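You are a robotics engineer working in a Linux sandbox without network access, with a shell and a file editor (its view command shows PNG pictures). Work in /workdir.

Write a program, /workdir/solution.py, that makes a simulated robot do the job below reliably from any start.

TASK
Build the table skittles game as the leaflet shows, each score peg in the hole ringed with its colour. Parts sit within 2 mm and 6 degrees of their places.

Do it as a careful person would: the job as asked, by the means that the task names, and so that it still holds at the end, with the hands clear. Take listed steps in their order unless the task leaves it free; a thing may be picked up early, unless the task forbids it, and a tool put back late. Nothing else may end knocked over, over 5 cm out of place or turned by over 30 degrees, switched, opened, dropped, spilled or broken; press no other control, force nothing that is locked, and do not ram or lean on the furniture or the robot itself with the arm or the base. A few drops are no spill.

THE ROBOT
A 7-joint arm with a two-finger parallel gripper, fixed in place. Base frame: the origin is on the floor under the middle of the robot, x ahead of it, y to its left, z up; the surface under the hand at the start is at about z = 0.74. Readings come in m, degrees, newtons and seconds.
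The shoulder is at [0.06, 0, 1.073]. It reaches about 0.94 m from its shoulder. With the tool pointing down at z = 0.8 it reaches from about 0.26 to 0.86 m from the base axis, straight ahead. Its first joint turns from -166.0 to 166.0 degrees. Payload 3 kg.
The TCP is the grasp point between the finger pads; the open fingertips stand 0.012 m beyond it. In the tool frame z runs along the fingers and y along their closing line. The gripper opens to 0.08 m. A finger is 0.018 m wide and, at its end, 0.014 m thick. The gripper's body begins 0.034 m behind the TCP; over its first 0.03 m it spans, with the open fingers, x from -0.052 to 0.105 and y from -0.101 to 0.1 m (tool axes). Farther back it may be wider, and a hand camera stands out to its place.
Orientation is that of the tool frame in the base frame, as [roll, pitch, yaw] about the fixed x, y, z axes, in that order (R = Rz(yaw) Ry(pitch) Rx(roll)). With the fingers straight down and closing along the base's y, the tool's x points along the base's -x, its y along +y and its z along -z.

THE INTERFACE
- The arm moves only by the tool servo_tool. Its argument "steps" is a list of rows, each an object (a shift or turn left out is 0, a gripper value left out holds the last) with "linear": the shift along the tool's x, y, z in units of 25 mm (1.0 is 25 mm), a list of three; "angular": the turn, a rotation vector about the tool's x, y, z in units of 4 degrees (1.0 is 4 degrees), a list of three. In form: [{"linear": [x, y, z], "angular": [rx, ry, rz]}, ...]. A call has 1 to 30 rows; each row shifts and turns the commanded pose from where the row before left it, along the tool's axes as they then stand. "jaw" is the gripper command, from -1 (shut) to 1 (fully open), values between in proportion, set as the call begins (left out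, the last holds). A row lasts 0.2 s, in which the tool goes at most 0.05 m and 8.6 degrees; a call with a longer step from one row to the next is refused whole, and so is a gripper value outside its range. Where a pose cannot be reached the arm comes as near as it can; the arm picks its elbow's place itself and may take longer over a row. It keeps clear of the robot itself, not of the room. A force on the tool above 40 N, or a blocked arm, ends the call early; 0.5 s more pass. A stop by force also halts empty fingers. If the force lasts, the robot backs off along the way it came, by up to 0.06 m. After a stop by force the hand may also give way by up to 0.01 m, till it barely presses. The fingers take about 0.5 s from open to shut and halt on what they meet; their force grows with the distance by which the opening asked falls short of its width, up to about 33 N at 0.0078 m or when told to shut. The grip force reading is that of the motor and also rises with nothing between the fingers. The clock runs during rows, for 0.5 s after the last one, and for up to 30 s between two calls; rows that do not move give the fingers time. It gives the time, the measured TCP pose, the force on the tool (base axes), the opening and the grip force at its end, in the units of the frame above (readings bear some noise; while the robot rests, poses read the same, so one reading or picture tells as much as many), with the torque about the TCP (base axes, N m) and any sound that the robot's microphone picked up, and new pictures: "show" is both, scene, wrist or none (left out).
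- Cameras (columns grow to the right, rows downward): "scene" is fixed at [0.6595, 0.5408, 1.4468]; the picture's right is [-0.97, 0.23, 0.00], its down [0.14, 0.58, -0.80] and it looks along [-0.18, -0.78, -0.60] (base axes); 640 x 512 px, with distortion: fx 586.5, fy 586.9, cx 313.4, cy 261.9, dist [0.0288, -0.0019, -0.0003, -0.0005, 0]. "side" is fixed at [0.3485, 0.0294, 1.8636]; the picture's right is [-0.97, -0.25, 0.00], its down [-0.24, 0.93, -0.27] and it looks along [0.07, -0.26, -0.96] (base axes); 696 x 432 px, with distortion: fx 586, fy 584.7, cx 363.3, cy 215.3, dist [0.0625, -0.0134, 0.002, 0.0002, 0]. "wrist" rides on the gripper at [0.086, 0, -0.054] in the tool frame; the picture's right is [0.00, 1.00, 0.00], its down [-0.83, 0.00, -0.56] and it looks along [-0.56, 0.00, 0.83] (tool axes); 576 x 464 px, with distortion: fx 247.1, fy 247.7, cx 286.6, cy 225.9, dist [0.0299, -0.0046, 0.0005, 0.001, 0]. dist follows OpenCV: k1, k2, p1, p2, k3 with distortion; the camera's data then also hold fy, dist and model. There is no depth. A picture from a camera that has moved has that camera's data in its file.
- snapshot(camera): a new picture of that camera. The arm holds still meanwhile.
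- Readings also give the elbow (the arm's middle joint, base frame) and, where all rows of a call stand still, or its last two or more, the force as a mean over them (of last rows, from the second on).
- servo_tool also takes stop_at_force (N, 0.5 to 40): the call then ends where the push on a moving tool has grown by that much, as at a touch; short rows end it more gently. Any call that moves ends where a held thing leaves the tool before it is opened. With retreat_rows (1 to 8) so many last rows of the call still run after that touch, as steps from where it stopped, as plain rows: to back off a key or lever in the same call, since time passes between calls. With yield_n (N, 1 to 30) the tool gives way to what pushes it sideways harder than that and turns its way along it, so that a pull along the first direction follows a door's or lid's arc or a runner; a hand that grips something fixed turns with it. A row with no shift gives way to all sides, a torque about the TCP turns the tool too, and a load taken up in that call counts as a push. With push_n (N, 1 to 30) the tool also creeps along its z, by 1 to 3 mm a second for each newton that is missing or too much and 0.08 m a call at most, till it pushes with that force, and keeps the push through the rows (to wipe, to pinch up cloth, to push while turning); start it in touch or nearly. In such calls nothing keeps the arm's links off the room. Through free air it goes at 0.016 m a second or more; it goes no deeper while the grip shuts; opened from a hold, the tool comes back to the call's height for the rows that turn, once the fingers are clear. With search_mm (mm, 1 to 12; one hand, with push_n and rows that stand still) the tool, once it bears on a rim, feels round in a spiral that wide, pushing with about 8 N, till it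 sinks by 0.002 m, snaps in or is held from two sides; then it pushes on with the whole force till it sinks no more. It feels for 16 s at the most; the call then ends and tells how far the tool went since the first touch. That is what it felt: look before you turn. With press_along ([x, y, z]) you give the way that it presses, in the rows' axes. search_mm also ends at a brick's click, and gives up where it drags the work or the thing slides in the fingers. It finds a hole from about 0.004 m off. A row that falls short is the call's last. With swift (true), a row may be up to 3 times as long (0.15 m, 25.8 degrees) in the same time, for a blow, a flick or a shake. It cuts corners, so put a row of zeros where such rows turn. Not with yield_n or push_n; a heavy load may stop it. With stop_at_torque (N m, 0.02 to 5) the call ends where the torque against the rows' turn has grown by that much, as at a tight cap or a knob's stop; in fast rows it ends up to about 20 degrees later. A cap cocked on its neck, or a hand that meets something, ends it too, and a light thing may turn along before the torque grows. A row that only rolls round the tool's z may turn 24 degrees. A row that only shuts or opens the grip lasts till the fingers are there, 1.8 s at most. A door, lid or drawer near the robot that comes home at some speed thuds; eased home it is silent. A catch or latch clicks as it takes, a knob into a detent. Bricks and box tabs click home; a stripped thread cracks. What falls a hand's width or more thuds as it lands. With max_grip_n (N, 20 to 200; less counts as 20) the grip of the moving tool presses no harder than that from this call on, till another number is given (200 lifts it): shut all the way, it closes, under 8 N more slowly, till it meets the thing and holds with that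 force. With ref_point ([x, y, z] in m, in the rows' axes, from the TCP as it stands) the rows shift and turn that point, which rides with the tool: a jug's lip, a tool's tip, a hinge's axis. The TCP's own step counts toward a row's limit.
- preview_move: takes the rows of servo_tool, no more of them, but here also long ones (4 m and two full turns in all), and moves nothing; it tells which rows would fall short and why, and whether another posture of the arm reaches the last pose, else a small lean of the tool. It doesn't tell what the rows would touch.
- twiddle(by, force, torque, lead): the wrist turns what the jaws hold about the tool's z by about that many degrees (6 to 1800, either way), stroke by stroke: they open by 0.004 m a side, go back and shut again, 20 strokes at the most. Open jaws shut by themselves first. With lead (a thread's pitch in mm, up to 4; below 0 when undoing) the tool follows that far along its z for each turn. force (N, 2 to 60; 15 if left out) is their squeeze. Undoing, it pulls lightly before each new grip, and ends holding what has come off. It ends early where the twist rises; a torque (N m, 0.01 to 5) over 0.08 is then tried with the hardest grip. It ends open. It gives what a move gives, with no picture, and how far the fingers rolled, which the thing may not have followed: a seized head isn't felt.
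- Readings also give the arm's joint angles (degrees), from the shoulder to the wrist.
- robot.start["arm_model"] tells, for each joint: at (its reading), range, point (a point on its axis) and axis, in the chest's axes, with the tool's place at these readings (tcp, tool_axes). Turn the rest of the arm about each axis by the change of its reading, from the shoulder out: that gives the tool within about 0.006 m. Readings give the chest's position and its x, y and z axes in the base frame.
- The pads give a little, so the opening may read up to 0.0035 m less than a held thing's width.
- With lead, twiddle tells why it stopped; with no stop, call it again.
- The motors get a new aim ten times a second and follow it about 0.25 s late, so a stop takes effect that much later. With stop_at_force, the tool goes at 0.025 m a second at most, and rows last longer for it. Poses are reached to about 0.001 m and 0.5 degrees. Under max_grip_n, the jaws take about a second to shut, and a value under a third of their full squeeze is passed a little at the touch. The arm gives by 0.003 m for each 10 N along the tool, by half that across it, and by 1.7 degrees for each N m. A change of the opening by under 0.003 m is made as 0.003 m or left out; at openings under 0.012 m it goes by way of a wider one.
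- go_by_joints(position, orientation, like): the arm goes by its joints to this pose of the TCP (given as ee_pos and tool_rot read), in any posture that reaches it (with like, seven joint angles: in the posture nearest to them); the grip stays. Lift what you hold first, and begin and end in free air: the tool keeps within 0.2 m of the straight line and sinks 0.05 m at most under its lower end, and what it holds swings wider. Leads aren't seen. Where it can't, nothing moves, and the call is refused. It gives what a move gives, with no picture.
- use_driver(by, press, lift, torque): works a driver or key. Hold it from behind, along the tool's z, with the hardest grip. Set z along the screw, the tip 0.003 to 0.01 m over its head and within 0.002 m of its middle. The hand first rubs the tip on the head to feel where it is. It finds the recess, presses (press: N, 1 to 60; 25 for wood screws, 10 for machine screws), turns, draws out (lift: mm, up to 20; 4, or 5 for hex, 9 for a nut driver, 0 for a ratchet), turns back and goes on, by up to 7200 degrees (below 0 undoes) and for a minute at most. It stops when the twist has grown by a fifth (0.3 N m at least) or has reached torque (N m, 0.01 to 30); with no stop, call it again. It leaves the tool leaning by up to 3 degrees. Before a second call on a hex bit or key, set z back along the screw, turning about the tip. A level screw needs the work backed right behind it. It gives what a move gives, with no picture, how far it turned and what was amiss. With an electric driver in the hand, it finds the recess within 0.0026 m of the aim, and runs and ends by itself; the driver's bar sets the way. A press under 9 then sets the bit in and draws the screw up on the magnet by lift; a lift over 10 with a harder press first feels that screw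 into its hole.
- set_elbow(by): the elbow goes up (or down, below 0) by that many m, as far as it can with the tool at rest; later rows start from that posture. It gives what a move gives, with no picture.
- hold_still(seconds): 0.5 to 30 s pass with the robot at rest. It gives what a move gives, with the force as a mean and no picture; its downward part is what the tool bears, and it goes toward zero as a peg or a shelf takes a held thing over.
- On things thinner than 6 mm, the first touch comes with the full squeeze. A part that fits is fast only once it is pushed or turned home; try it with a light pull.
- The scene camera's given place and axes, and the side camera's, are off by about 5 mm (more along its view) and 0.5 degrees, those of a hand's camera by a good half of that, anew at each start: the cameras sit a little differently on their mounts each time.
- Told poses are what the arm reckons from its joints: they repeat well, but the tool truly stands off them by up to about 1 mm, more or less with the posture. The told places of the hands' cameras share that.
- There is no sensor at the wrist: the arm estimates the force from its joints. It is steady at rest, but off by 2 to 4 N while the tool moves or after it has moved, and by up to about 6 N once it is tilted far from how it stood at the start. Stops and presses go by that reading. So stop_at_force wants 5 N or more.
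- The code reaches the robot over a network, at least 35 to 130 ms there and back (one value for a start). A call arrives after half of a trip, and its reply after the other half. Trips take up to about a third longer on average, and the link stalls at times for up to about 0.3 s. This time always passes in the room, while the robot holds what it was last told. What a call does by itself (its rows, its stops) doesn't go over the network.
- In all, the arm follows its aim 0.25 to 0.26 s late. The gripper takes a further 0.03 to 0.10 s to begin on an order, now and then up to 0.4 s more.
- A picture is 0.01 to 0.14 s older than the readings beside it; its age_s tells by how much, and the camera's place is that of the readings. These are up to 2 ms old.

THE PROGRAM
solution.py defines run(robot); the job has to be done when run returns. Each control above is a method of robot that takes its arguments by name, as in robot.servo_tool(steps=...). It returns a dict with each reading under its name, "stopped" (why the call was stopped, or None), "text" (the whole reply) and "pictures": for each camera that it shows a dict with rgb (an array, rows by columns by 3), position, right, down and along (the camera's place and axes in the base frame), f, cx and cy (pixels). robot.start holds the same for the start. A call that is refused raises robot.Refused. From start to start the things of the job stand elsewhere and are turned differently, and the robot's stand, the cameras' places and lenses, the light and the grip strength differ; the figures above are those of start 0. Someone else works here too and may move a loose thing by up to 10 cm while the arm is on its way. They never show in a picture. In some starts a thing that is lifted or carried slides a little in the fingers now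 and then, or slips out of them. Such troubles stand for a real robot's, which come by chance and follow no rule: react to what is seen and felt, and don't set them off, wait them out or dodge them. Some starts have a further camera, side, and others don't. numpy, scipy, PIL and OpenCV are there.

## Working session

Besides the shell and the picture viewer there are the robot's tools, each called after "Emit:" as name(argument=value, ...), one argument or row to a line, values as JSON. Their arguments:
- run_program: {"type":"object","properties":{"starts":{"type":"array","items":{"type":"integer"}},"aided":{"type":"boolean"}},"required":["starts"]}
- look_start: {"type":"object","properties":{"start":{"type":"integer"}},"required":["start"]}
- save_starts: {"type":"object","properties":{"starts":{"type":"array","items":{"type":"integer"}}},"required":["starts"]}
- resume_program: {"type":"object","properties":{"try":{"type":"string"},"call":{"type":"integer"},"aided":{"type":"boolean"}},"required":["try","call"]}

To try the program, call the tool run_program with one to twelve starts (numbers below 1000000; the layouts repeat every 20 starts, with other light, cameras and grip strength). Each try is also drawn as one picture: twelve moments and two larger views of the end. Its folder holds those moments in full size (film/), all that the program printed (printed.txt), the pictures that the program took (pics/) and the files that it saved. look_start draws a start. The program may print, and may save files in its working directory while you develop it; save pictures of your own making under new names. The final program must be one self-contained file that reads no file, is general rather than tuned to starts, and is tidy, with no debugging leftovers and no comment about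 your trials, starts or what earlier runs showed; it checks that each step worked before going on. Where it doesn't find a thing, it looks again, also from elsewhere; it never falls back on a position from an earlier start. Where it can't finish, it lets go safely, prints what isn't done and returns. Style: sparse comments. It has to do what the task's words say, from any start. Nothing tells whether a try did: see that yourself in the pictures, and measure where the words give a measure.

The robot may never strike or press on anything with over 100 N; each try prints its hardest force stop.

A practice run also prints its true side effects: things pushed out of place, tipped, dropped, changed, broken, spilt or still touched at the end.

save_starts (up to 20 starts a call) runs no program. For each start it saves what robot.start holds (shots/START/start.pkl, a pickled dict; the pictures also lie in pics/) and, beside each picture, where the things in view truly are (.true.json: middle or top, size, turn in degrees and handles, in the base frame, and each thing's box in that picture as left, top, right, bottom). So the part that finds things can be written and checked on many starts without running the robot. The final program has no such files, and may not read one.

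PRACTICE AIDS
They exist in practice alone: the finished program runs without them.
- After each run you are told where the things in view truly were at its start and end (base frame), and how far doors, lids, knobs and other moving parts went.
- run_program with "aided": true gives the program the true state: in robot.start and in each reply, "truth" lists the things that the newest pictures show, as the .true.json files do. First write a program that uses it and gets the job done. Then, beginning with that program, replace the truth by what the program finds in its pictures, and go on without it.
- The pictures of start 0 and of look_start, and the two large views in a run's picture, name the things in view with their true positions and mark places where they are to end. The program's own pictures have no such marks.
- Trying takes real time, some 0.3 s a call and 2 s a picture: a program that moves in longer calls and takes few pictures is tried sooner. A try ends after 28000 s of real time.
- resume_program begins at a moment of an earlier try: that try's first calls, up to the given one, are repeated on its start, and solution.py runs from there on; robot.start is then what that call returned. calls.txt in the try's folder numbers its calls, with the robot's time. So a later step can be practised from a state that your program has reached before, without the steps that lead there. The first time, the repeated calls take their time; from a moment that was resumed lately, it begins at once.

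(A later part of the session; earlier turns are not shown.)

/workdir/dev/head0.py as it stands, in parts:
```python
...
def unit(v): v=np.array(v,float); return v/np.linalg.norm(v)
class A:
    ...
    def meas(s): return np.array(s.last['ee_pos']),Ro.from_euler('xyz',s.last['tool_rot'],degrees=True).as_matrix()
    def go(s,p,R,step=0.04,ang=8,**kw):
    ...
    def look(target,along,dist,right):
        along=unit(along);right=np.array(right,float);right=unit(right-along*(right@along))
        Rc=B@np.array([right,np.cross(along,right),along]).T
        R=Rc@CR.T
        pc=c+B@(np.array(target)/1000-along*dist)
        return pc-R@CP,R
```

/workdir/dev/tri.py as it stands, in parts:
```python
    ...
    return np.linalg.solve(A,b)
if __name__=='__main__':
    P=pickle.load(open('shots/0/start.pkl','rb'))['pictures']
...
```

```bash
cd /workdir; head -62 runs/005_start0/printed.txt
```

```text
x0.25 [ 0.  -0.1  0. ] [180.0, 0.0, -179.9] [-56.0, 4.6, 17.9, 148.6, -3.2, 27.0, -35.5] [0.1389, -0.0721, 1.3819]
x0.5 [ 0.  -0.1 -0.1] [180.0, 0.0, -179.9] [-56.0, 4.6, 17.9, 148.6, -3.2, 27.0, -35.5] [0.1389, -0.0721, 1.3819]
x0.75 [ 1.3 -0.5  0. ] [180.0, 0.0, -179.9] [-56.0, 4.8, 17.9, 148.4, -3.3, 27.1, -35.4] [0.1399, -0.0731, 1.3809]
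x1.0 [ 1.2 -0.5  0. ] [180.0, 0.0, -179.9] [-56.0, 4.8, 17.9, 148.4, -3.2, 27.1, -35.4] [0.139, -0.072, 1.3807]
x1.25 [ 1.2 -0.5  0. ] [180.0, 0.0, -179.9] [-56.0, 4.8, 17.9, 148.4, -3.2, 27.1, -35.4] [0.139, -0.072, 1.3807]
x1.5 [ 1.2 -0.5  0. ] [180.0, 0.0, -179.9] [-56.0, 4.8, 17.9, 148.4, -3.2, 27.1, -35.4] [0.139, -0.072, 1.3807]
x1.75 [ 1.2 -0.5  0. ] [180.0, 0.0, -179.9] [-56.0, 4.8, 17.9, 148.4, -3.2, 27.1, -35.4] [0.139, -0.072, 1.3807]
x2.0 [ 1.7 -0.7  0.1] [180.0, 0.0, -179.9] [-56.0, 4.8, 17.9, 148.3, -3.3, 27.1, -35.3] [0.1399, -0.0731, 1.3808]
x2.25 [ 2.  -0.8 -0.2] [180.0, 0.0, -179.9] [-55.9, 4.9, 17.9, 148.3, -3.3, 27.1, -35.3] [0.1399, -0.0731, 1.3808]
x2.5 [ 2.1 -0.9 -0.1] [180.0, 0.0, -179.9] [-55.9, 4.9, 17.9, 148.3, -3.3, 27.1, -35.3] [0.1399, -0.0731, 1.3808]
x2.75 [ 2.1 -0.9 -0.2] [180.0, 0.0, -179.9] [-55.9, 4.9, 17.9, 148.3, -3.3, 27.1, -35.3] [0.1399, -0.0731, 1.3808]
x3.0 [ 2.  -0.9 -0.2] [180.0, 0.0, -179.9] [-55.9, 4.9, 17.9, 148.3, -3.3, 27.1, -35.3] [0.1399, -0.0731, 1.3808]
x3.25 [ 3.2 -0.2  0. ] [180.0, 0.0, -179.9] [-55.8, 5.0, 17.9, 148.2, -3.4, 27.2, -35.1] [0.1399, -0.0731, 1.3808]
x3.5 [ 2.9 -0.5  0.1] [180.0, 0.0, -179.9] [-55.9, 4.9, 17.9, 148.2, -3.3, 27.1, -35.2] [0.1399, -0.0731, 1.3808]
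x3.25 [ 2.9 -0.4  0. ] [180.0, 0.0, -179.9] [-55.9, 4.9, 17.9, 148.2, -3.3, 27.1, -35.2] [0.1399, -0.0731, 1.3808]
x3.0 [ 2.9 -0.4  0. ] [180.0, 0.0, -179.9] [-55.9, 4.9, 17.9, 148.2, -3.3, 27.1, -35.2] [0.1399, -0.0731, 1.3808]
x2.75 [ 2.9 -0.4  0. ] [180.0, 0.0, -179.9] [-55.9, 4.9, 17.9, 148.2, -3.3, 27.1, -35.2] [0.1399, -0.0731, 1.3808]
x2.5 [ 2.9 -0.4  0. ] [180.0, 0.0, -179.9] [-55.9, 4.9, 17.9, 148.2, -3.3, 27.1, -35.2] [0.1399, -0.0731, 1.3808]
x2.25 [ 1.7 -0.2  0.1] [180.0, 0.0, -179.9] [-55.9, 4.8, 17.9, 148.4, -3.2, 27.1, -35.3] [0.14, -0.0721, 1.3811]
x2.0 [ 1.8 -0.2  0. ] [180.0, 0.0, -179.9] [-55.9, 4.8, 17.9, 148.4, -3.3, 27.1, -35.3] [0.14, -0.0721, 1.3811]
x1.75 [ 1.8 -0.2  0. ] [180.0, 0.0, -179.9] [-55.9, 4.8, 17.9, 148.4, -3.3, 27.1, -35.3] [0.14, -0.0721, 1.3811]
x1.5 [ 1.8 -0.2  0. ] [180.0, 0.0, -179.9] [-55.9, 4.8, 17.9, 148.4, -3.3, 27.1, -35.3] [0.14, -0.0721, 1.3811]
x1.25 [ 1.8 -0.2  0. ] [180.0, 0.0, -179.9] [-55.9, 4.8, 17.9, 148.4, -3.3, 27.1, -35.3] [0.14, -0.0721, 1.3811]
x1.0 [ 0.7 -0.1  0.1] [180.0, 0.0, -179.9] [-55.9, 4.7, 17.8, 148.6, -3.2, 27.0, -35.4] [0.139, -0.072, 1.3819]
x0.75 [ 0.8 -0.1  0. ] [180.0, 0.0, -179.9] [-55.9, 4.7, 17.8, 148.5, -3.2, 27.0, -35.4] [0.139, -0.072, 1.3819]
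x0.5 [ 0.8 -0.1  0. ] [180.0, 0.0, -179.9] [-55.9, 4.7, 17.8, 148.5, -3.2, 27.0, -35.4] [0.139, -0.072, 1.3819]
x0.25 [ 0.8 -0.1  0. ] [180.0, 0.0, -179.9] [-55.9, 4.7, 17.8, 148.5, -3.2, 27.0, -35.4] [0.139, -0.072, 1.3819]
x0.0 [ 0.8 -0.1  0. ] [180.0, 0.0, -179.9] [-55.9, 4.7, 17.8, 148.5, -3.2, 27.0, -35.4] [0.139, -0.072, 1.3819]
z0.25 [ 0.8 -0.1  0. ] [180.0, 0.0, -179.9] [-55.9, 4.7, 17.8, 148.5, -3.2, 27.0, -35.4] [0.139, -0.072, 1.3819]
z0.5 [ 0.8 -0.1  0. ] [180.0, 0.0, -179.9] [-55.9, 4.7, 17.8, 148.5, -3.2, 27.0, -35.4] [0.139, -0.072, 1.3819]
z0.75 [-0.2  0.2  1. ] [180.0, 0.0, -179.9] [-56.0, 4.4, 17.9, 148.7, -2.9, 27.1, -35.6] [0.1379, -0.0709, 1.3821]
z1.0 [-0.1  0.2  1. ] [180.0, 0.0, -179.9] [-55.9, 4.4, 17.9, 148.7, -3.0, 27.1, -35.6] [0.1379, -0.0709, 1.3821]
z1.25 [-0.1  0.2  1. ] [180.0, 0.0, -179.9] [-55.9, 4.4, 17.9, 148.7, -3.0, 27.1, -35.6] [0.1379, -0.0709, 1.3821]
z1.5 [-0.1  0.2  1. ] [180.0, 0.0, -179.9] [-55.9, 4.4, 17.9, 148.7, -3.0, 27.1, -35.6] [0.1379, -0.0709, 1.3821]
z1.75 [-0.1  0.2  1. ] [180.0, 0.0, -179.9] [-55.9, 4.4, 17.9, 148.7, -3.0, 27.1, -35.6] [0.1379, -0.0709, 1.3821]
z2.0 [-0.3  0.3  2.1] [180.0, 0.0, -179.9] [-55.9, 4.2, 17.9, 148.7, -2.8, 27.3, -35.7] [0.1379, -0.07, 1.382]
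z0 [0.9 0.1 0. ] [180.0, 0.0, -179.9] [-55.9, 4.7, 17.8, 148.5, -3.2, 27.0, -35.4] [0.1388, -0.0722, 1.3821]
updown3 [ 0.1 -0.4  0.1] [180.0, 0.0, -179.9] [-55.9, 4.6, 17.7, 148.6, -3.1, 27.0, -35.5] [0.1388, -0.0722, 1.3821]
updown3 [-0.2 -0.2  0.1] [180.0, 0.0, -179.9] [-55.8, 4.6, 17.7, 148.7, -3.1, 27.0, -35.5] [0.1388, -0.0722, 1.3821]
updown3 [-0.2 -0.1 -0.2] [180.0, 0.0, -179.9] [-55.8, 4.6, 17.7, 148.7, -3.1, 27.0, -35.5] [0.1388, -0.0722, 1.3821]
updown3 [-0.3  0.   0. ] [180.0, 0.0, -179.9] [-55.8, 4.6, 17.6, 148.7, -3.1, 27.0, -35.5] [0.1388, -0.0722, 1.3821]
updown3z [ 0.2 -0.1  0. ] [180.0, 0.0, -179.9] [-55.7, 4.6, 17.6, 148.6, -3.1, 27.0, -35.5] [0.1388, -0.0722, 1.3821]
updown3z [0.2 0.  0.1] [180.0, 0.0, -179.9] [-55.6, 4.6, 17.6, 148.6, -3.1, 27.0, -35.5] [0.1388, -0.0722, 1.3821]
updown3z [ 0.1  0.1 -0.4] [180.0, 0.0, -179.9] [-55.6, 4.7, 17.5, 148.6, -3.1, 26.9, -35.5] [0.1388, -0.0722, 1.3821]
updown20z [ 0.   0.  -0.4] [180.0, 0.0, -179.9] [-55.3, 4.7, 17.2, 148.7, -3.1, 26.9, -35.5] [0.1388, -0.0722, 1.3821]
updown20z [-0.2 -0.2  0.1] [180.0, 0.0, -179.9] [-55.0, 4.6, 16.8, 148.7, -2.9, 27.0, -35.6] [0.1391, -0.0713, 1.3821]
updown20z [ 0.1 -0.2  0.2] [180.0, 0.0, -179.9] [-54.6, 4.6, 16.5, 148.6, -2.9, 27.1, -35.7] [0.1391, -0.0713, 1.3821]
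x20z [ 0.1 -0.1 -0.1] [180.0, 0.0, -179.9] [-54.3, 4.6, 16.2, 148.6, -2.8, 27.0, -35.7] [0.1401, -0.071, 1.3819]
x20z [-0.1  0.  -0.2] [180.0, 0.0, -179.9] [-59.6, 4.7, 21.4, 148.7, -3.8, 26.9, -35.0] [0.138, -0.0729, 1.382]
x20z [ 0.2 -0.1 -0.2] [180.0, 0.0, -179.9] [-59.2, 4.8, 21.0, 148.6, -3.8, 27.0, -35.0] [0.1383, -0.0731, 1.381]
y20z [-0.3  0.   0. ] [180.0, 0.0, -179.9] [-58.8, 4.6, 20.5, 148.7, -3.6, 27.0, -35.2] [0.1378, -0.073, 1.3819]
y20z [ 0.  -0.3  0.2] [180.0, 0.0, -179.9] [-58.4, 4.7, 20.1, 148.6, -3.6, 27.0, -35.2] [0.1378, -0.073, 1.3819]
y20z [ 0.1 -0.5 -0.7] [180.0, 0.0, -179.9] [-57.9, 4.8, 19.7, 148.6, -3.6, 26.9, -35.2] [0.139, -0.0731, 1.381]
ud x0.2 [ 0.1 -0.4 -0.2] [180.0, 0.0, -179.9] [-57.9, 4.7, 19.6, 148.6, -3.5, 27.0, -35.2] [0.1391, -0.073, 1.382]
ud x0.4 [ 0.5 -0.7 -0.7] [180.0, 0.0, -179.9] [-57.8, 4.9, 19.5, 148.5, -3.6, 26.9, -35.2] [0.139, -0.074, 1.3812]
ud x0.6 [ 0.5 -0.7 -0.6] [180.0, 0.0, -179.9] [-57.7, 4.9, 19.5, 148.5, -3.6, 27.0, -35.2] [0.1392, -0.0729, 1.3812]
ud x0.8 [ 0.4 -0.7 -0.1] [180.0, 0.0, -179.9] [-57.7, 4.8, 19.4, 148.5, -3.5, 27.0, -35.2] [0.1392, -0.0729, 1.3812]
ud x1.0 [ 1.2 -0.1  0.2] [180.0, 0.0, -179.9] [-57.5, 4.8, 19.4, 148.4, -3.5, 27.1, -35.1] [0.1392, -0.0729, 1.3812]
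ud x1.2 [1.1 0.  0.1] [180.0, 0.0, -179.9] [-57.5, 4.8, 19.4, 148.5, -3.5, 27.1, -35.1] [0.1392, -0.0729, 1.3812]
0 [ 0.  -0.1  0. ] [180.0, 0.0, -179.9] [-57.5, 4.6, 19.4, 148.6, -3.4, 27.0, -35.3] [0.138, -0.072, 1.382]
z-2 [ 0.2  0.2 -2. ] [180.0, 0.0, -179.9] [-57.5, 5.0, 19.3, 148.6, -3.7, 26.7, -35.1] [0.14, -0.0739, 1.3808]
z-4 [ 0.1  0.  -4.4] [180.0, 0.0, -179.9] [-57.4, 5.4, 19.2, 148.6, -4.0, 26.4, -34.9] [0.1401, -0.0761, 1.3801]
```

```bash
cd /workdir; cat > dev/m2.py <<'E'
import pickle,cv2,numpy as np
from scipy.spatial.transform import Rotation as Ro
from scipy.optimize import least_squares
from scipy import ndimage as ni
np.set_printoptions(suppress=True,precision=3,linewidth=170)
L=pickle.load(open('runs/004_start0/log.pkl','rb'))
def T(R=np.eye(3),p=(0,0,0)):
    M=np.eye(4);M[:3,:3]=R;M[:3,3]=p;return M
def E(v): return T(Ro.from_rotvec(np.radians(v[3:])).as_matrix(),v[:3])
def Lg(M): return np.r_[M[:3,3],np.degrees(Ro.from_matrix(M[:3,:3]).as_rotvec())]
B0=E([414,-272,740,0,0,-135])
def cam(p): return T(Ro.from_matrix(np.array([p['right'],p['down'],p['along']]).T).as_matrix(),p['position']*1000)
def tool(r): return T(Ro.from_euler('xyz',r['tool_rot'],degrees=True).as_matrix(),np.array(r['ee_pos'])*1000)
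def proj(p,C,X,k=(0,0,0,0)):
    q=(X-C[:3,3])@C[:3,:3]
    x=q[...,0]/q[...,2];y=q[...,1]/q[...,2];r=x*x+y*y;k1,k2,p1,p2,k3=p['dist']
    g=1+r*(k1+k[3]+r*k2)
    return np.stack([(p['f']+k[0])*(x*g+2*p1*x*y+p2*(r+2*x*x))+p['cx']+k[1],(p['fy']+k[0])*(y*g+p1*(r+2*y*y)+2*p2*x*y)+p['cy']+k[2]],-1)
feats=[]
def circ(x,y,r,n=16):
    a=np.arange(n)*2*np.pi/n;N=np.c_[np.cos(a),np.sin(a),0*a];feats.append((N*r+[x,y,27],N))
def rect(x,y,a,b,n):
    t=np.linspace(-.8,.8,n);P=[];N=[]
    for s in(1,-1):
        P+=[np.c_[x+s*a+0*t,y+b*t,27+0*t],np.c_[x+a*t,y+s*b+0*t,27+0*t]];N+=[np.tile([s,0,0],(n,1)),np.tile([0,s,0],(n,1))]
    feats.append((np.vstack(P),np.vstack(N)*1.))
for s in(1,-1):
    circ(-78,56*s,8.5,24)
    for i in(1,2,3):circ(-78+13*i,56*s,3.2,12)
    for t in(1,-1):rect(105*t,80*s,11.2,11.2,6)
circ(-66,0,4.2)
for i in(-1,0,1):
    for j in(-1,0,1):circ(25+27*(i+j),27*(i-j),8.6)
P=np.vstack([f[0] for f in feats]);N=np.vstack([f[1] for f in feats]);ID=np.concatenate([[i]*len(f[0]) for i,f in enumerate(feats)])
def measure(p,C,rng):
    g=(p['rgb'][...,1].astype(float)/255)
    u=proj(p,C,P);tn=proj(p,C,P+.1*np.cross([0,0,1],N))-u;n=np.c_[tn[:,1],-tn[:,0]];n/=np.linalg.norm(n,axis=1)[:,None]
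    n*=np.sign(((proj(p,C,P+.1*N)-u)*n).sum(1))[:,None]
    s=np.arange(-rng-1,rng+1.01,.25);q=u[:,None]+n[:,None]*s[None,:,None]
    v=ni.map_coordinates(g,[q[...,1],q[...,0]],order=3,mode='nearest');d=ni.gaussian_filter1d(v,2,axis=1,order=1)[:,4:-4];s=s[4:-4]
    i=np.clip(d.argmax(1),1,len(s)-2);k=np.arange(len(i));a,b,c=d[k,i-1],d[k,i],d[k,i+1]
    o=s[i]+.25*np.clip(.5*(a-c)/(a-2*b+c-1e-12),-1,1)
    ok=(b>.008)&(u[:,0]>5)&(u[:,0]<570)&(u[:,1]>5)&(u[:,1]<420)&~((u[:,1]>288)&(abs(u[:,0]-286)>75))&(abs(o)<rng-.3)
    return ok,u+n*o[:,None],n
V=L[:14]
for l in V: print(Lg(np.linalg.inv(tool(l[1]))@cam(l[2])))
x=np.zeros(16)
def Cof(l,x): return np.linalg.inv(B0@E(x[6:12]))@cam(l[2])@E(x[:6])
for rng in(7,4,2.5,2):
    M=[measure(l[2],Cof(l,x),rng) for l in V]
    f=lambda x:np.concatenate([((proj(l[2],Cof(l,x),P[m[0]],x[12:]*(rng<3))-m[1][m[0]])*m[2][m[0]]).sum(1) for l,m in zip(V,M)]+[x[12:]*1000])
    r=least_squares(f,x,loss='cauchy',f_scale=rng/6);x=r.x;print(x,np.median(abs(r.fun)))
pn=[]
for l,m in zip(V,M):
    C=Cof(l,x);f=lambda d:((proj(l[2],E(d)@C,P[m[0]])-m[1][m[0]])*m[2][m[0]]).sum(1)
    r=least_squares(f,np.zeros(6),loss='cauchy',f_scale=.3);pn.append(E(r.x)@C);print('pnp',r.x,(E(r.x)@[0,0,27,1])[:3]-[0,0,27],np.median(abs(r.fun)).round(3),m[0].sum(),l[1]['joint angles'])
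nf=len(feats)
def f(z):
    g=z[:nf*3].reshape(nf,3);Q=P+np.c_[g[ID,:2],0*ID]+N*g[ID,2:]
    return np.concatenate([((proj(l[2],E(z[nf*3+4+6*i:nf*3+10+6*i])@C,Q[m[0]],z[nf*3:nf*3+4])-m[1][m[0]])*m[2][m[0]]).sum(1) for i,(l,m,C) in enumerate(zip(V,M,pn))]+[g[:,:2].ravel()*.5])
r=least_squares(f,np.zeros(nf*3+4+6*14),loss='cauchy',f_scale=.2,max_nfev=15);print(np.median(abs(r.fun)),r.x[nf*3:nf*3+4])
for i,ft in enumerate(feats):print(ft[0].mean(0)[:2],r.x[3*i:3*i+3])
pickle.dump(x,open('dev/cal0.pkl','wb'))
E
python3 dev/m2.py
```

```text
[ 86.294   1.006 -55.148 -26.808 -26.709  87.09 ]
[ 86.718   0.852 -54.984 -26.81  -26.657  87.079]
[ 85.89    0.6   -55.251 -26.878 -26.717  87.086]
[ 85.496   0.316 -55.053 -26.865 -26.875  87.11 ]
[ 85.742   0.039 -54.873 -26.868 -26.827  87.089]
[ 85.737  -0.406 -55.17  -26.852 -26.921  87.096]
[ 86.191   0.603 -55.334 -26.917 -26.792  87.097]
[ 86.464   0.616 -55.117 -26.875 -26.685  87.067]
[ 87.192   0.356 -54.997 -26.819 -26.69   87.122]
[ 86.789  -0.112 -54.849 -26.721 -26.81   87.069]
[ 87.322   0.059 -54.384 -26.754 -26.792  87.125]
[ 86.84   -0.719 -55.135 -26.663 -26.781  87.033]
[ 86.105   0.74  -55.055 -26.846 -26.76   87.172]
[ 86.449   0.731 -55.017 -26.758 -26.691  87.055]
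[-1.602  1.071 -0.166 -0.393  0.101  0.194 -0.973 -0.301  0.74  -0.014  0.123 -0.095  0.     0.     0.     0.   ] 0.32025751266168206
[-1.674  1.163 -0.087 -0.374  0.118  0.108 -0.999 -0.305  0.816 -0.004  0.14  -0.001  0.     0.     0.     0.   ] 0.15356623955596765
[-1.684  1.186 -0.141 -0.368  0.121  0.114 -1.003 -0.303  0.821 -0.002  0.146 -0.006  0.    -0.    -0.     0.001] 0.15558730374832644
[-1.69   1.19  -0.139 -0.366  0.122  0.116 -1.005 -0.301  0.822 -0.001  0.149 -0.007  0.    -0.    -0.     0.001] 0.15555196167913388
pnp [ 0.156 -0.016 -0.111  0.03  -0.037 -0.016] [ 0.139 -0.031 -0.111] 0.1 348 [-66.7, 0.2, 29.5, 152.5, 0.0, 27.5, 7.9]
pnp [-0.042  0.127  0.026  0.033 -0.02  -0.003] [-0.052  0.111  0.026] 0.118 309 [-68.1, 18.8, 29.9, 125.0, -7.2, 62.9, 11.9]
pnp [-0.123  0.111 -0.127 -0.02  -0.033 -0.007] [-0.139  0.121 -0.127] 0.131 354 [-74.0, 5.8, 34.1, 149.7, -7.9, 26.0, -33.0]
pnp [-0.063  0.052 -0.253  0.005  0.014  0.002] [-0.056  0.05  -0.253] 0.134 350 [-77.3, 4.1, 35.8, 148.3, -5.6, 28.7, -81.7]
pnp [-0.117 -0.111 -0.153 -0.009 -0.071  0.018] [-0.15  -0.107 -0.153] 0.114 324 [-68.0, 9.3, 38.8, 140.5, -41.3, 47.3, -41.6]
pnp [-0.134 -0.019 -0.294  0.038  0.01   0.031] [-0.129 -0.037 -0.294] 0.122 365 [-81.6, 5.9, 41.2, 147.0, -16.3, 27.1, -111.2]
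pnp [ 0.04  -0.048 -0.373 -0.037  0.011  0.004] [ 0.045 -0.03  -0.373] 0.096 376 [-69.8, 4.2, 36.0, 134.8, -15.3, 58.9, -23.6]
pnp [-0.083 -0.03   0.001  0.102 -0.003 -0.026] [-0.085 -0.078  0.001] 0.139 273 [-71.3, 18.9, 31.3, 137.6, -14.9, 36.4, 17.6]
pnp [ 0.024  0.01  -0.12  -0.004  0.063 -0.003] [ 0.054  0.012 -0.12 ] 0.126 354 [-64.6, 5.8, 27.6, 149.3, -5.9, 25.9, 58.2]
pnp [-0.137 -0.064  0.149 -0.049  0.032 -0.01 ] [-0.122 -0.041  0.149] 0.114 350 [-58.5, 4.5, 23.6, 147.0, -3.6, 28.9, 103.0]
pnp [-0.001 -0.058  0.173 -0.024 -0.016 -0.015] [-0.009 -0.046  0.173] 0.112 328 [-69.1, 5.2, 23.8, 145.7, 39.4, 36.4, 56.2]
pnp [0.084 0.112 0.101 0.067 0.051 0.014] [0.108 0.081 0.101] 0.11 363 [48.4, 34.4, -80.4, 142.8, 58.6, 44.3, 87.7]
pnp [ 0.118  0.116  0.076  0.038  0.015 -0.002] [0.125 0.098 0.076] 0.112 372 [70.4, 6.0, -96.5, 164.9, 35.4, 1.1, -15.8]
pnp [-0.079  0.144  0.166  0.056  0.023 -0.026] [-0.069  0.118  0.166] 0.114 376 [70.5, 22.3, -110.0, 139.2, 23.6, 65.8, -11.6]
0.08429120667290048 [ 0.524 -0.343 -0.247  0.002]
[-78.  56.] [-0.063  0.07  -0.037]
[-65.  56.] [-0.032  0.034 -0.036]
[-52.  56.] [-0.02   0.042 -0.039]
[-39.  56.] [-0.041  0.032 -0.057]
[105.  80.] [0.021 0.079 0.009]
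[-105.   80.] [-0.025 -0.042  0.012]
[-78. -56.] [-0.064 -0.024 -0.025]
[-65. -56.] [-0.03  -0.041 -0.028]
[-52. -56.] [-0.01  -0.044 -0.04 ]
[-39. -56.] [-0.014 -0.049 -0.041]
[105. -80.] [ 0.096 -0.001  0.006]
[-105.  -80.] [ 0.042 -0.025  0.009]
[-66.  -0.] [-0.038  0.005  0.082]
[-29.   0.] [ 0.217 -0.02   0.051]
[ -2. -27.] [0.143 0.104 0.075]
[ 25. -54.] [0.039 0.241 0.06 ]
[-2. 27.] [ 0.118 -0.141  0.06 ]
[25.  0.] [ 0.039 -0.017  0.042]
[ 52. -27.] [-0.072  0.096  0.056]
[25. 54.] [ 0.01  -0.223  0.058]
[52. 27.] [-0.09  -0.108  0.053]
[79.  0.] [-0.19   0.036  0.045]
```

```bash
cd /workdir; cat >> dev/m2.py <<'E'
print('---- tool vs cam')
def f(z): return np.concatenate([Lg(np.linalg.inv(T(p=[414,-272,900])@E(z[6:12])@T(p=[-414,272,-900])@tool(l[1])@E(z[:6]))@cam(l[2]))*[1,1,1,5,5,5] for l in L if l[0]!='king'])
r=least_squares(f,np.r_[86,0,-55,-26.8,-26.8,87,np.zeros(6)]);print(r.x);print(r.fun.reshape(-1,6)/[1,1,1,5,5,5])
M0=E(r.x[:6])
def Cof(l,x): return np.linalg.inv(B0@E(x[6:12]))@tool(l[1])@M0@E(x[:6])
f=lambda x:np.concatenate([((proj(l[2],Cof(l,x),P[m[0]])-m[1][m[0]])*m[2][m[0]]).sum(1) for l,m in zip(V,M)])
r=least_squares(f,x[:12],loss='cauchy',f_scale=.3);x=r.x;print(x,np.median(abs(r.fun)));print(Lg(M0@E(x[:6])))
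for l,C in zip(V,pn):
    D=C@np.linalg.inv(Cof(l,x));print((D@[0,0,27,1])[:3]-[0,0,27],Lg(D)[3:])
E
python3 dev/m2.py | sed -n '/tool vs/,$p'
```

```text
---- tool vs cam
[ 86.196  -0.006 -54.044 -26.807 -26.802  87.085   0.418   0.668   0.954   0.065  -0.018  -0.007]
[[ 0.264  0.1   -0.037  0.025  0.013 -0.025]
 [ 0.152  0.061 -0.087  0.056  0.039 -0.009]
 [-0.054  0.074 -0.291  0.027  0.044 -0.013]
 [ 0.151  0.068 -0.153 -0.023 -0.044  0.01 ]
 [-0.094 -0.011  0.352  0.004 -0.013  0.006]
 [-0.063  0.024 -0.275 -0.037 -0.039  0.014]
 [ 0.06   0.116 -0.26  -0.045  0.005  0.021]
 [-0.16   0.135 -0.064 -0.004  0.068 -0.018]
 [-0.062 -0.349 -0.099  0.001  0.056  0.032]
 [ 0.036 -0.029  0.299 -0.011 -0.018 -0.028]
 [ 0.205 -0.218  0.182 -0.015 -0.001  0.022]
 [-0.229  0.048 -0.109  0.065  0.    -0.065]
 [-0.043 -0.041  0.023 -0.024 -0.009  0.047]
 [ 0.104  0.076  0.032  0.065 -0.002 -0.06 ]
 [ 0.015  0.031 -0.218 -0.034  0.011  0.024]
 [-0.067 -0.266  0.012 -0.008 -0.03   0.007]
 [-0.053  0.028  0.395 -0.064  0.026  0.02 ]
 [ 0.157 -0.123  0.222 -0.015  0.019  0.054]
 [-0.055 -0.223 -0.026 -0.001 -0.088  0.006]
 [-0.143  0.093  0.306  0.019 -0.027 -0.032]
 [-0.119  0.406 -0.201  0.018 -0.009 -0.012]]
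[-1.851  1.205 -0.095 -0.356  0.163 -0.036  0.103 -0.039 -0.159  0.039  0.029  0.141] 0.16061575162774705
[ 85.253  -1.857 -54.8   -27.194 -26.958  86.941]
[-0.048 -0.054 -0.051] [ 0.022 -0.049  0.005]
[-0.214 -0.028  0.108] [-0.005 -0.059 -0.003]
[ 0.046 -0.101  0.13 ] [-0.082 -0.049  0.021]
[ 0.058  0.02  -0.021] [-0.008 -0.014 -0.039]
[-0.056  0.003 -0.484] [ 0.024 -0.126 -0.007]
[-0.093  0.092  0.043] [ 0.004 -0.025 -0.012]
[-0.04   0.091 -0.019] [ 0.002 -0.004 -0.031]
[-0.005  0.011  0.139] [0.124 0.016 0.004]
[-0.156 -0.143 -0.216] [ 0.091  0.077 -0.006]
[ 0.198 -0.058 -0.069] [-0.021 -0.051 -0.005]
[ 0.026  0.163 -0.015] [-0.028 -0.103 -0.053]
[-0.033 -0.002  0.126] [0.11  0.034 0.06 ]
[0.326 0.114 0.113] [ 0.079  0.075 -0.028]
[ 0.03  -0.107  0.073] [ 0.007 -0.046  0.014]
```

```bash
cd /workdir; python3 - <<'E'
head=open('dev/head0.py').read()
body='''
    def rz(d): return Ro.from_euler('z',d,degrees=True).as_matrix()
    def shot(name,cam='wrist',**k):
        a.last=robot.servo_tool(steps=[{'linear':[0,0,0]}]*3,show=cam,**k);a.log.append((name,{k:v for k,v in a.last.items() if k!='pictures'},a.last['pictures'][cam]))
    sc=robot.start['pictures']['scene']
    pc=sc['position']+sc['along']*.42+sc['down']*.09
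    print(pc)
    def lookat(z,y):
        z=unit(z);y=unit(y-z*(y@z));return np.array([np.cross(y,z),y,z]).T
    Rv=lookat(np.array([0,0,-1.]),-sc['along'])
    R1=lookat(sc['down'],-sc['along']);R2=R1@rz(90);R3=R1@rz(-90)
    a.go(np.array([.45,-.1,1.15]),Rv);a.go(pc,R1);shot('h1','scene');print(a.last['text'])
    a.go(pc,R2);shot('h2','scene');print(a.last['text']);shot('h2c','scene',jaw=-.5);shot('w');a.go(pc,R1,jaw=1)
    a.go(pc,R3);shot('h3','scene');print(a.last['text']);a.go(pc,Rv)
    def low(t,yaw,tilt,d,name):
        al2=rz(yaw)@np.array([0,np.sin(np.radians(tilt)),-np.cos(np.radians(tilt))])
        p,R=look(t,al2,d,rz(yaw)@np.array([-1,0,0]))
        q,Q=a.meas();a.go(np.array([q[0],q[1],.95]),Q);a.go(np.array([p[0],p[1],.95]),R);a.go(p,R);shot(name);print(name,((a.meas()[0]-p)*1000).round(1))
    low((0,0,30),0,34,.2,'b')
    low((174,-119,55),-90,70,.135,'king')
    low((174,-119,55),0,25,.15,'king')
    low((204,-18,55),0,34,.15,'small')
    low((278,13,35),0,34,.13,'top')
    low((278,13,35),-40,60,.13,'top')
    low((328,62,40),-10,68,.135,'peg')
    low((328,62,40),40,30,.135,'peg')
    pickle.dump(a.log,open('log.pkl','wb'))
'''
open('solution.py','w').write(head+body)
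E
```

```text
(no output)
```

Emit:
run_program(
  starts=[0],
)

```text
start 0: the program ran to its end; ended at 85 s after 43 calls; force stops 0; side effects: none; picture: runs/006_start0/film.png
truly, at the start (base frame, m): skittle table middle [0.414, -0.272, 0.758], turned -135.0 degrees; corner post middle [0.79, -0.016, 0.764], turned 18.0 degrees; corner post middle [0.672, 0.014, 0.773], turned 140.0 degrees; corner post middle [0.624, -0.162, 0.773], turned 133.0 degrees; corner post middle [0.617, -0.235, 0.773], turned 82.0 degrees; long rail middle [0.499, 0.025, 0.766], turned -135.0 degrees; short rail middle [0.686, -0.044, 0.763], turned 46.0 degrees; long rail middle [0.528, -0.005, 0.766], turned -135.0 degrees; short rail middle [0.588, -0.064, 0.766], turned -135.0 degrees; small skittle middle [0.156, -0.322, 0.78], turned -163.0 degrees; small skittle middle [0.257, -0.404, 0.78], turned 66.0 degrees; small skittle middle [0.12, -0.591, 0.771], turned 107.0 degrees; small skittle middle [0.011, -0.493, 0.771], turned 180.0 degrees; king skittle middle [0.207, -0.311, 0.786], turned 67.0 degrees; small skittle middle [0.175, -0.633, 0.771], turned -109.0 degrees; small skittle middle [0.187, -0.38, 0.78], turned 30.0 degrees
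truly, at the end (base frame, m): skittle table middle [0.414, -0.272, 0.758], turned -135.0 degrees; corner post middle [0.79, -0.016, 0.764], turned 18.0 degrees; corner post middle [0.672, 0.014, 0.773], turned 140.0 degrees; corner post middle [0.624, -0.162, 0.773], turned 133.0 degrees; corner post middle [0.617, -0.235, 0.773], turned 82.0 degrees; long rail middle [0.499, 0.025, 0.766], turned -135.0 degrees; short rail middle [0.686, -0.044, 0.763], turned 46.0 degrees; long rail middle [0.528, -0.005, 0.766], turned -135.0 degrees; short rail middle [0.588, -0.064, 0.766], turned -135.0 degrees; small skittle middle [0.156, -0.322, 0.78], turned -163.0 degrees; small skittle middle [0.257, -0.404, 0.78], turned 66.0 degrees; small skittle middle [0.12, -0.591, 0.771], turned 107.0 degrees; small skittle middle [0.011, -0.493, 0.771], turned 180.0 degrees; king skittle middle [0.207, -0.311, 0.786], turned 67.0 degrees; small skittle middle [0.175, -0.633, 0.771], turned -109.0 degrees; small skittle middle [0.187, -0.38, 0.78], turned 30.0 degrees
[0.595078 0.264596 1.12421 ]
time: 7.8
ee_pos: [0.5949, 0.264, 1.1237]
tool_rot: [143.5, -0.3, 166.8]
wrist_force: [0.8, 0.3, 1.1]
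mean force: [0.86, 0.4, 1.12]
torque: [-0.18, -0.16, 0.1]
width: 0.0801
grasp_force: 0.0
joint angles: [-46.5, -5.0, 64.9, 119.9, 47.1, 51.2, 5.5]
elbow: [0.1191, 0.0461, 1.3911]
joints allow a turn about the tool's z of: [120.0, -210.0]
chest position: [0.0002, -0.0002, 1.0731]
chest axes: [[1.0, 0.0, 0.0], [0.0, 1.0, 0.0], [0.0, 0.0, 1.0]]
time: 12.5
ee_pos: [0.5957, 0.2648, 1.1239]
tool_rot: [180.0, -36.8, 76.8]
wrist_force: [0.2, 0.3, 0.5]
mean force: [0.28, 0.26, 0.47]
torque: [-0.08, -0.11, 0.02]
width: 0.0801
grasp_force: 0.0
joint angles: [-53.1, -6.5, 71.0, 119.7, 49.3, 51.9, 94.0]
elbow: [0.1171, 0.0539, 1.39]
joints allow a turn about the tool's z of: [30.0, -300.0]
chest position: [0.0002, -0.0002, 1.0731]
chest axes: [[1.0, 0.0, 0.0], [0.0, 1.0, 0.0], [0.0, 0.0, 1.0]]
time: 23.4
ee_pos: [0.5957, 0.265, 1.1243]
tool_rot: [-179.8, 36.3, -102.9]
wrist_force: [-0.5, 0.2, 0.6]
mean force: [-0.53, 0.18, 0.63]
torque: [-0.15, -0.05, -0.02]
width: 0.0801
grasp_force: 0.0
joint angles: [-36.7, -3.7, 55.9, 119.9, 45.1, 49.9, -83.7]
elbow: [0.1209, 0.0391, 1.391]
joints allow a turn about the tool's z of: [210.0, -120.0]
chest position: [0.0002, -0.0002, 1.0731]
chest axes: [[1.0, 0.0, 0.0], [0.0, 1.0, 0.0], [0.0, 0.0, 1.0]]
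b [ 0.3  0.1 -0.3]
king [ 0.1 -0.2  0.4]
king [-0.   0.6  0. ]
small [-0.2  0.5 -0.2]
top [-0.2 -0.1  0. ]
top [-0.  -0.5 -0.5]
peg [-0.2  0.1 -0.2]
peg [ 0.6  0.9 -0.8]
```

```bash
cd /workdir; cat > dev/m3.py <<'E'
exec(open('dev/m2.py').read().split('feats=[]')[0])
L=pickle.load(open('runs/006_start0/log.pkl','rb'))
def plane(p,C,O,u,v,ur,vr,s,step=10):
    gx,gy=np.meshgrid(np.arange(*ur,1/s),np.arange(*vr,1/s));X=O+gx[...,None]*u+gy[...,None]*v
    uv=proj(p,C,X).astype(np.float32);im=cv2.remap(p['rgb'],uv[...,0],uv[...,1],cv2.INTER_CUBIC);o=im.copy()
    for x in range(ur[0],ur[1],step): cv2.line(o,((x-ur[0])*s,0),((x-ur[0])*s,9999),(0,255,0));x%(2*step) or cv2.putText(im,str(x),((x-ur[0])*s-10,12),0,.45,(255,0,0),2)
    for x in range(vr[0],vr[1],step): cv2.line(o,(0,(x-vr[0])*s),(9999,(x-vr[0])*s),(0,255,0));x%(2*step) or cv2.putText(im,str(x),(2,(x-vr[0])*s+4),0,.45,(255,0,0),2)
    return cv2.addWeighted(im,.8,o,.2,0)
if __name__=='__main__':
    ims=[]
    for i,ax in((0,0),(1,1),(2,1)):
        l=L[i];t=tool(l[1]);ims.append(plane(l[2],cam(l[2]),t[:3,3],t[:3,ax],t[:3,2],(-120,120),(-200,30),3))
    cv2.imwrite('v/a.png',np.hstack(ims)[...,::-1])
E
python3 dev/m3.py
```

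```text
(no output)
```

View /workdir/v/a.png

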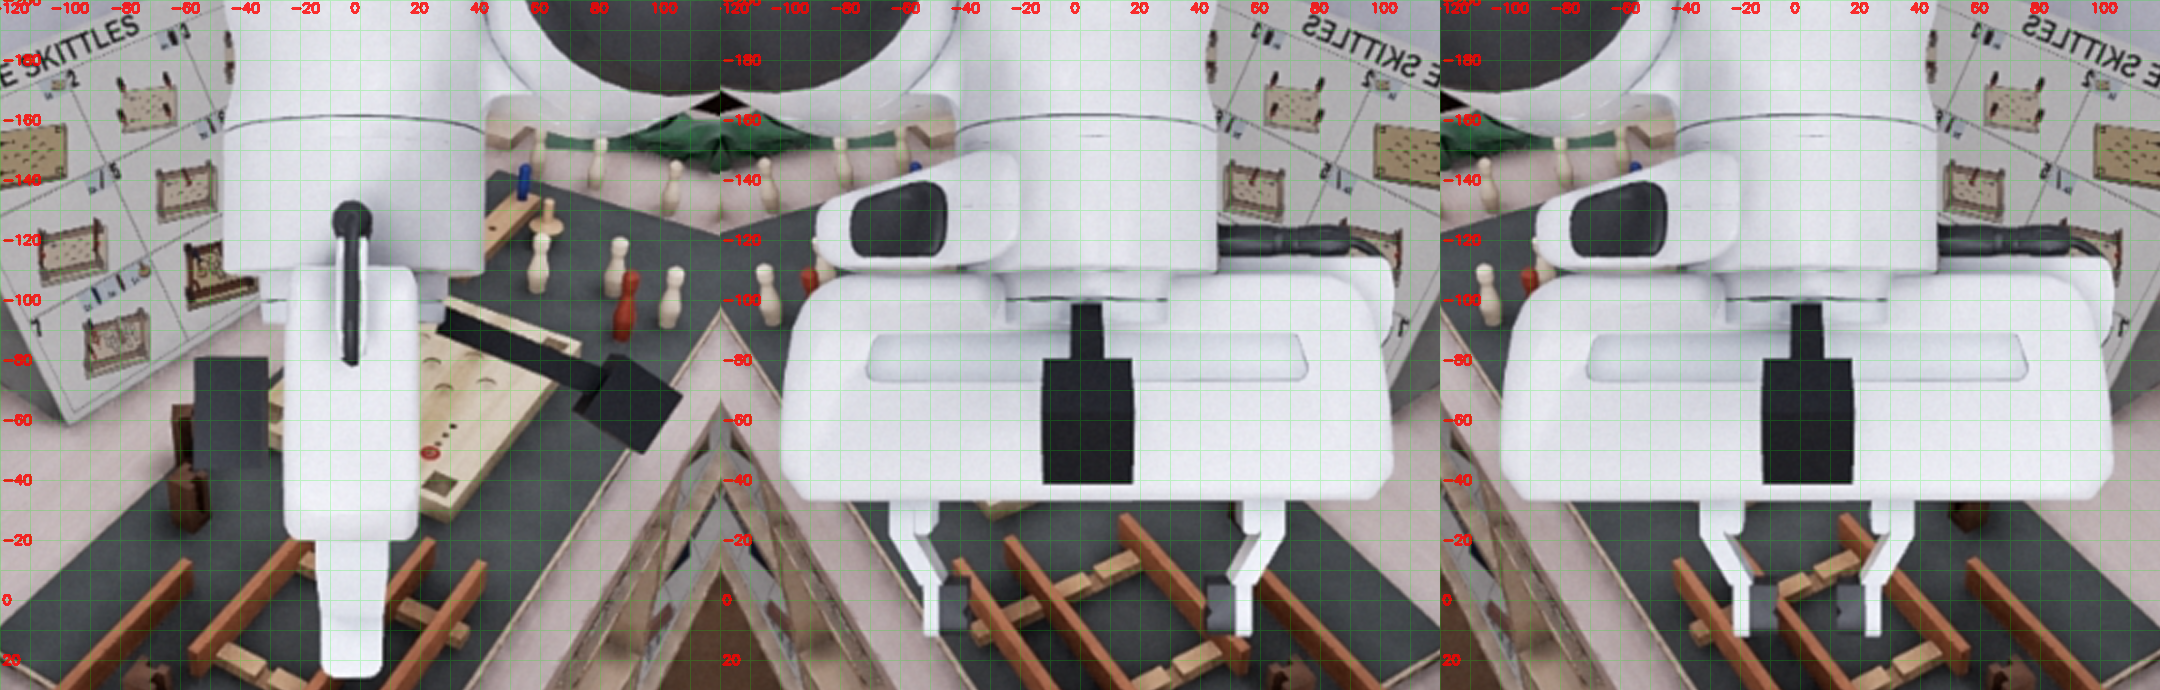

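```bash
cd /workdir; cat > dev/m4.py <<'E'
exec(open('dev/m3.py').read().split("if __name__")[0])
L4=pickle.load(open('runs/004_start0/log.pkl','rb'))
M=E([85.253,-1.857,-54.8,-27.194,-26.958,86.941])
ims=[]
for l,O in((L[6],(174,-119,9)),(L4[20],(204,-18,9)),(L4[21],(278,13,9)),(L[11],(328,62,9))):
    C=np.linalg.inv(B0)@tool(l[1])@M;O=np.array(O,float);d=O-C[:3,3];print(l[0],np.degrees(np.arctan2(-d[2]-30,np.hypot(*d[:2]))));d[2]=0;d/=np.linalg.norm(d)
    ims.append(plane(l[2],C,O,np.cross(d,[0,0,1]),np.array([0,0,-1.]),(-20,20),(-80,10),12,5))
cv2.imwrite('v/a.png',np.hstack(ims)[...,::-1])
E
python3 dev/m4.py
```

```text
king 26.615652065586147
small 24.202903775283524
top 21.24471800385574
peg 22.785632805997203
```

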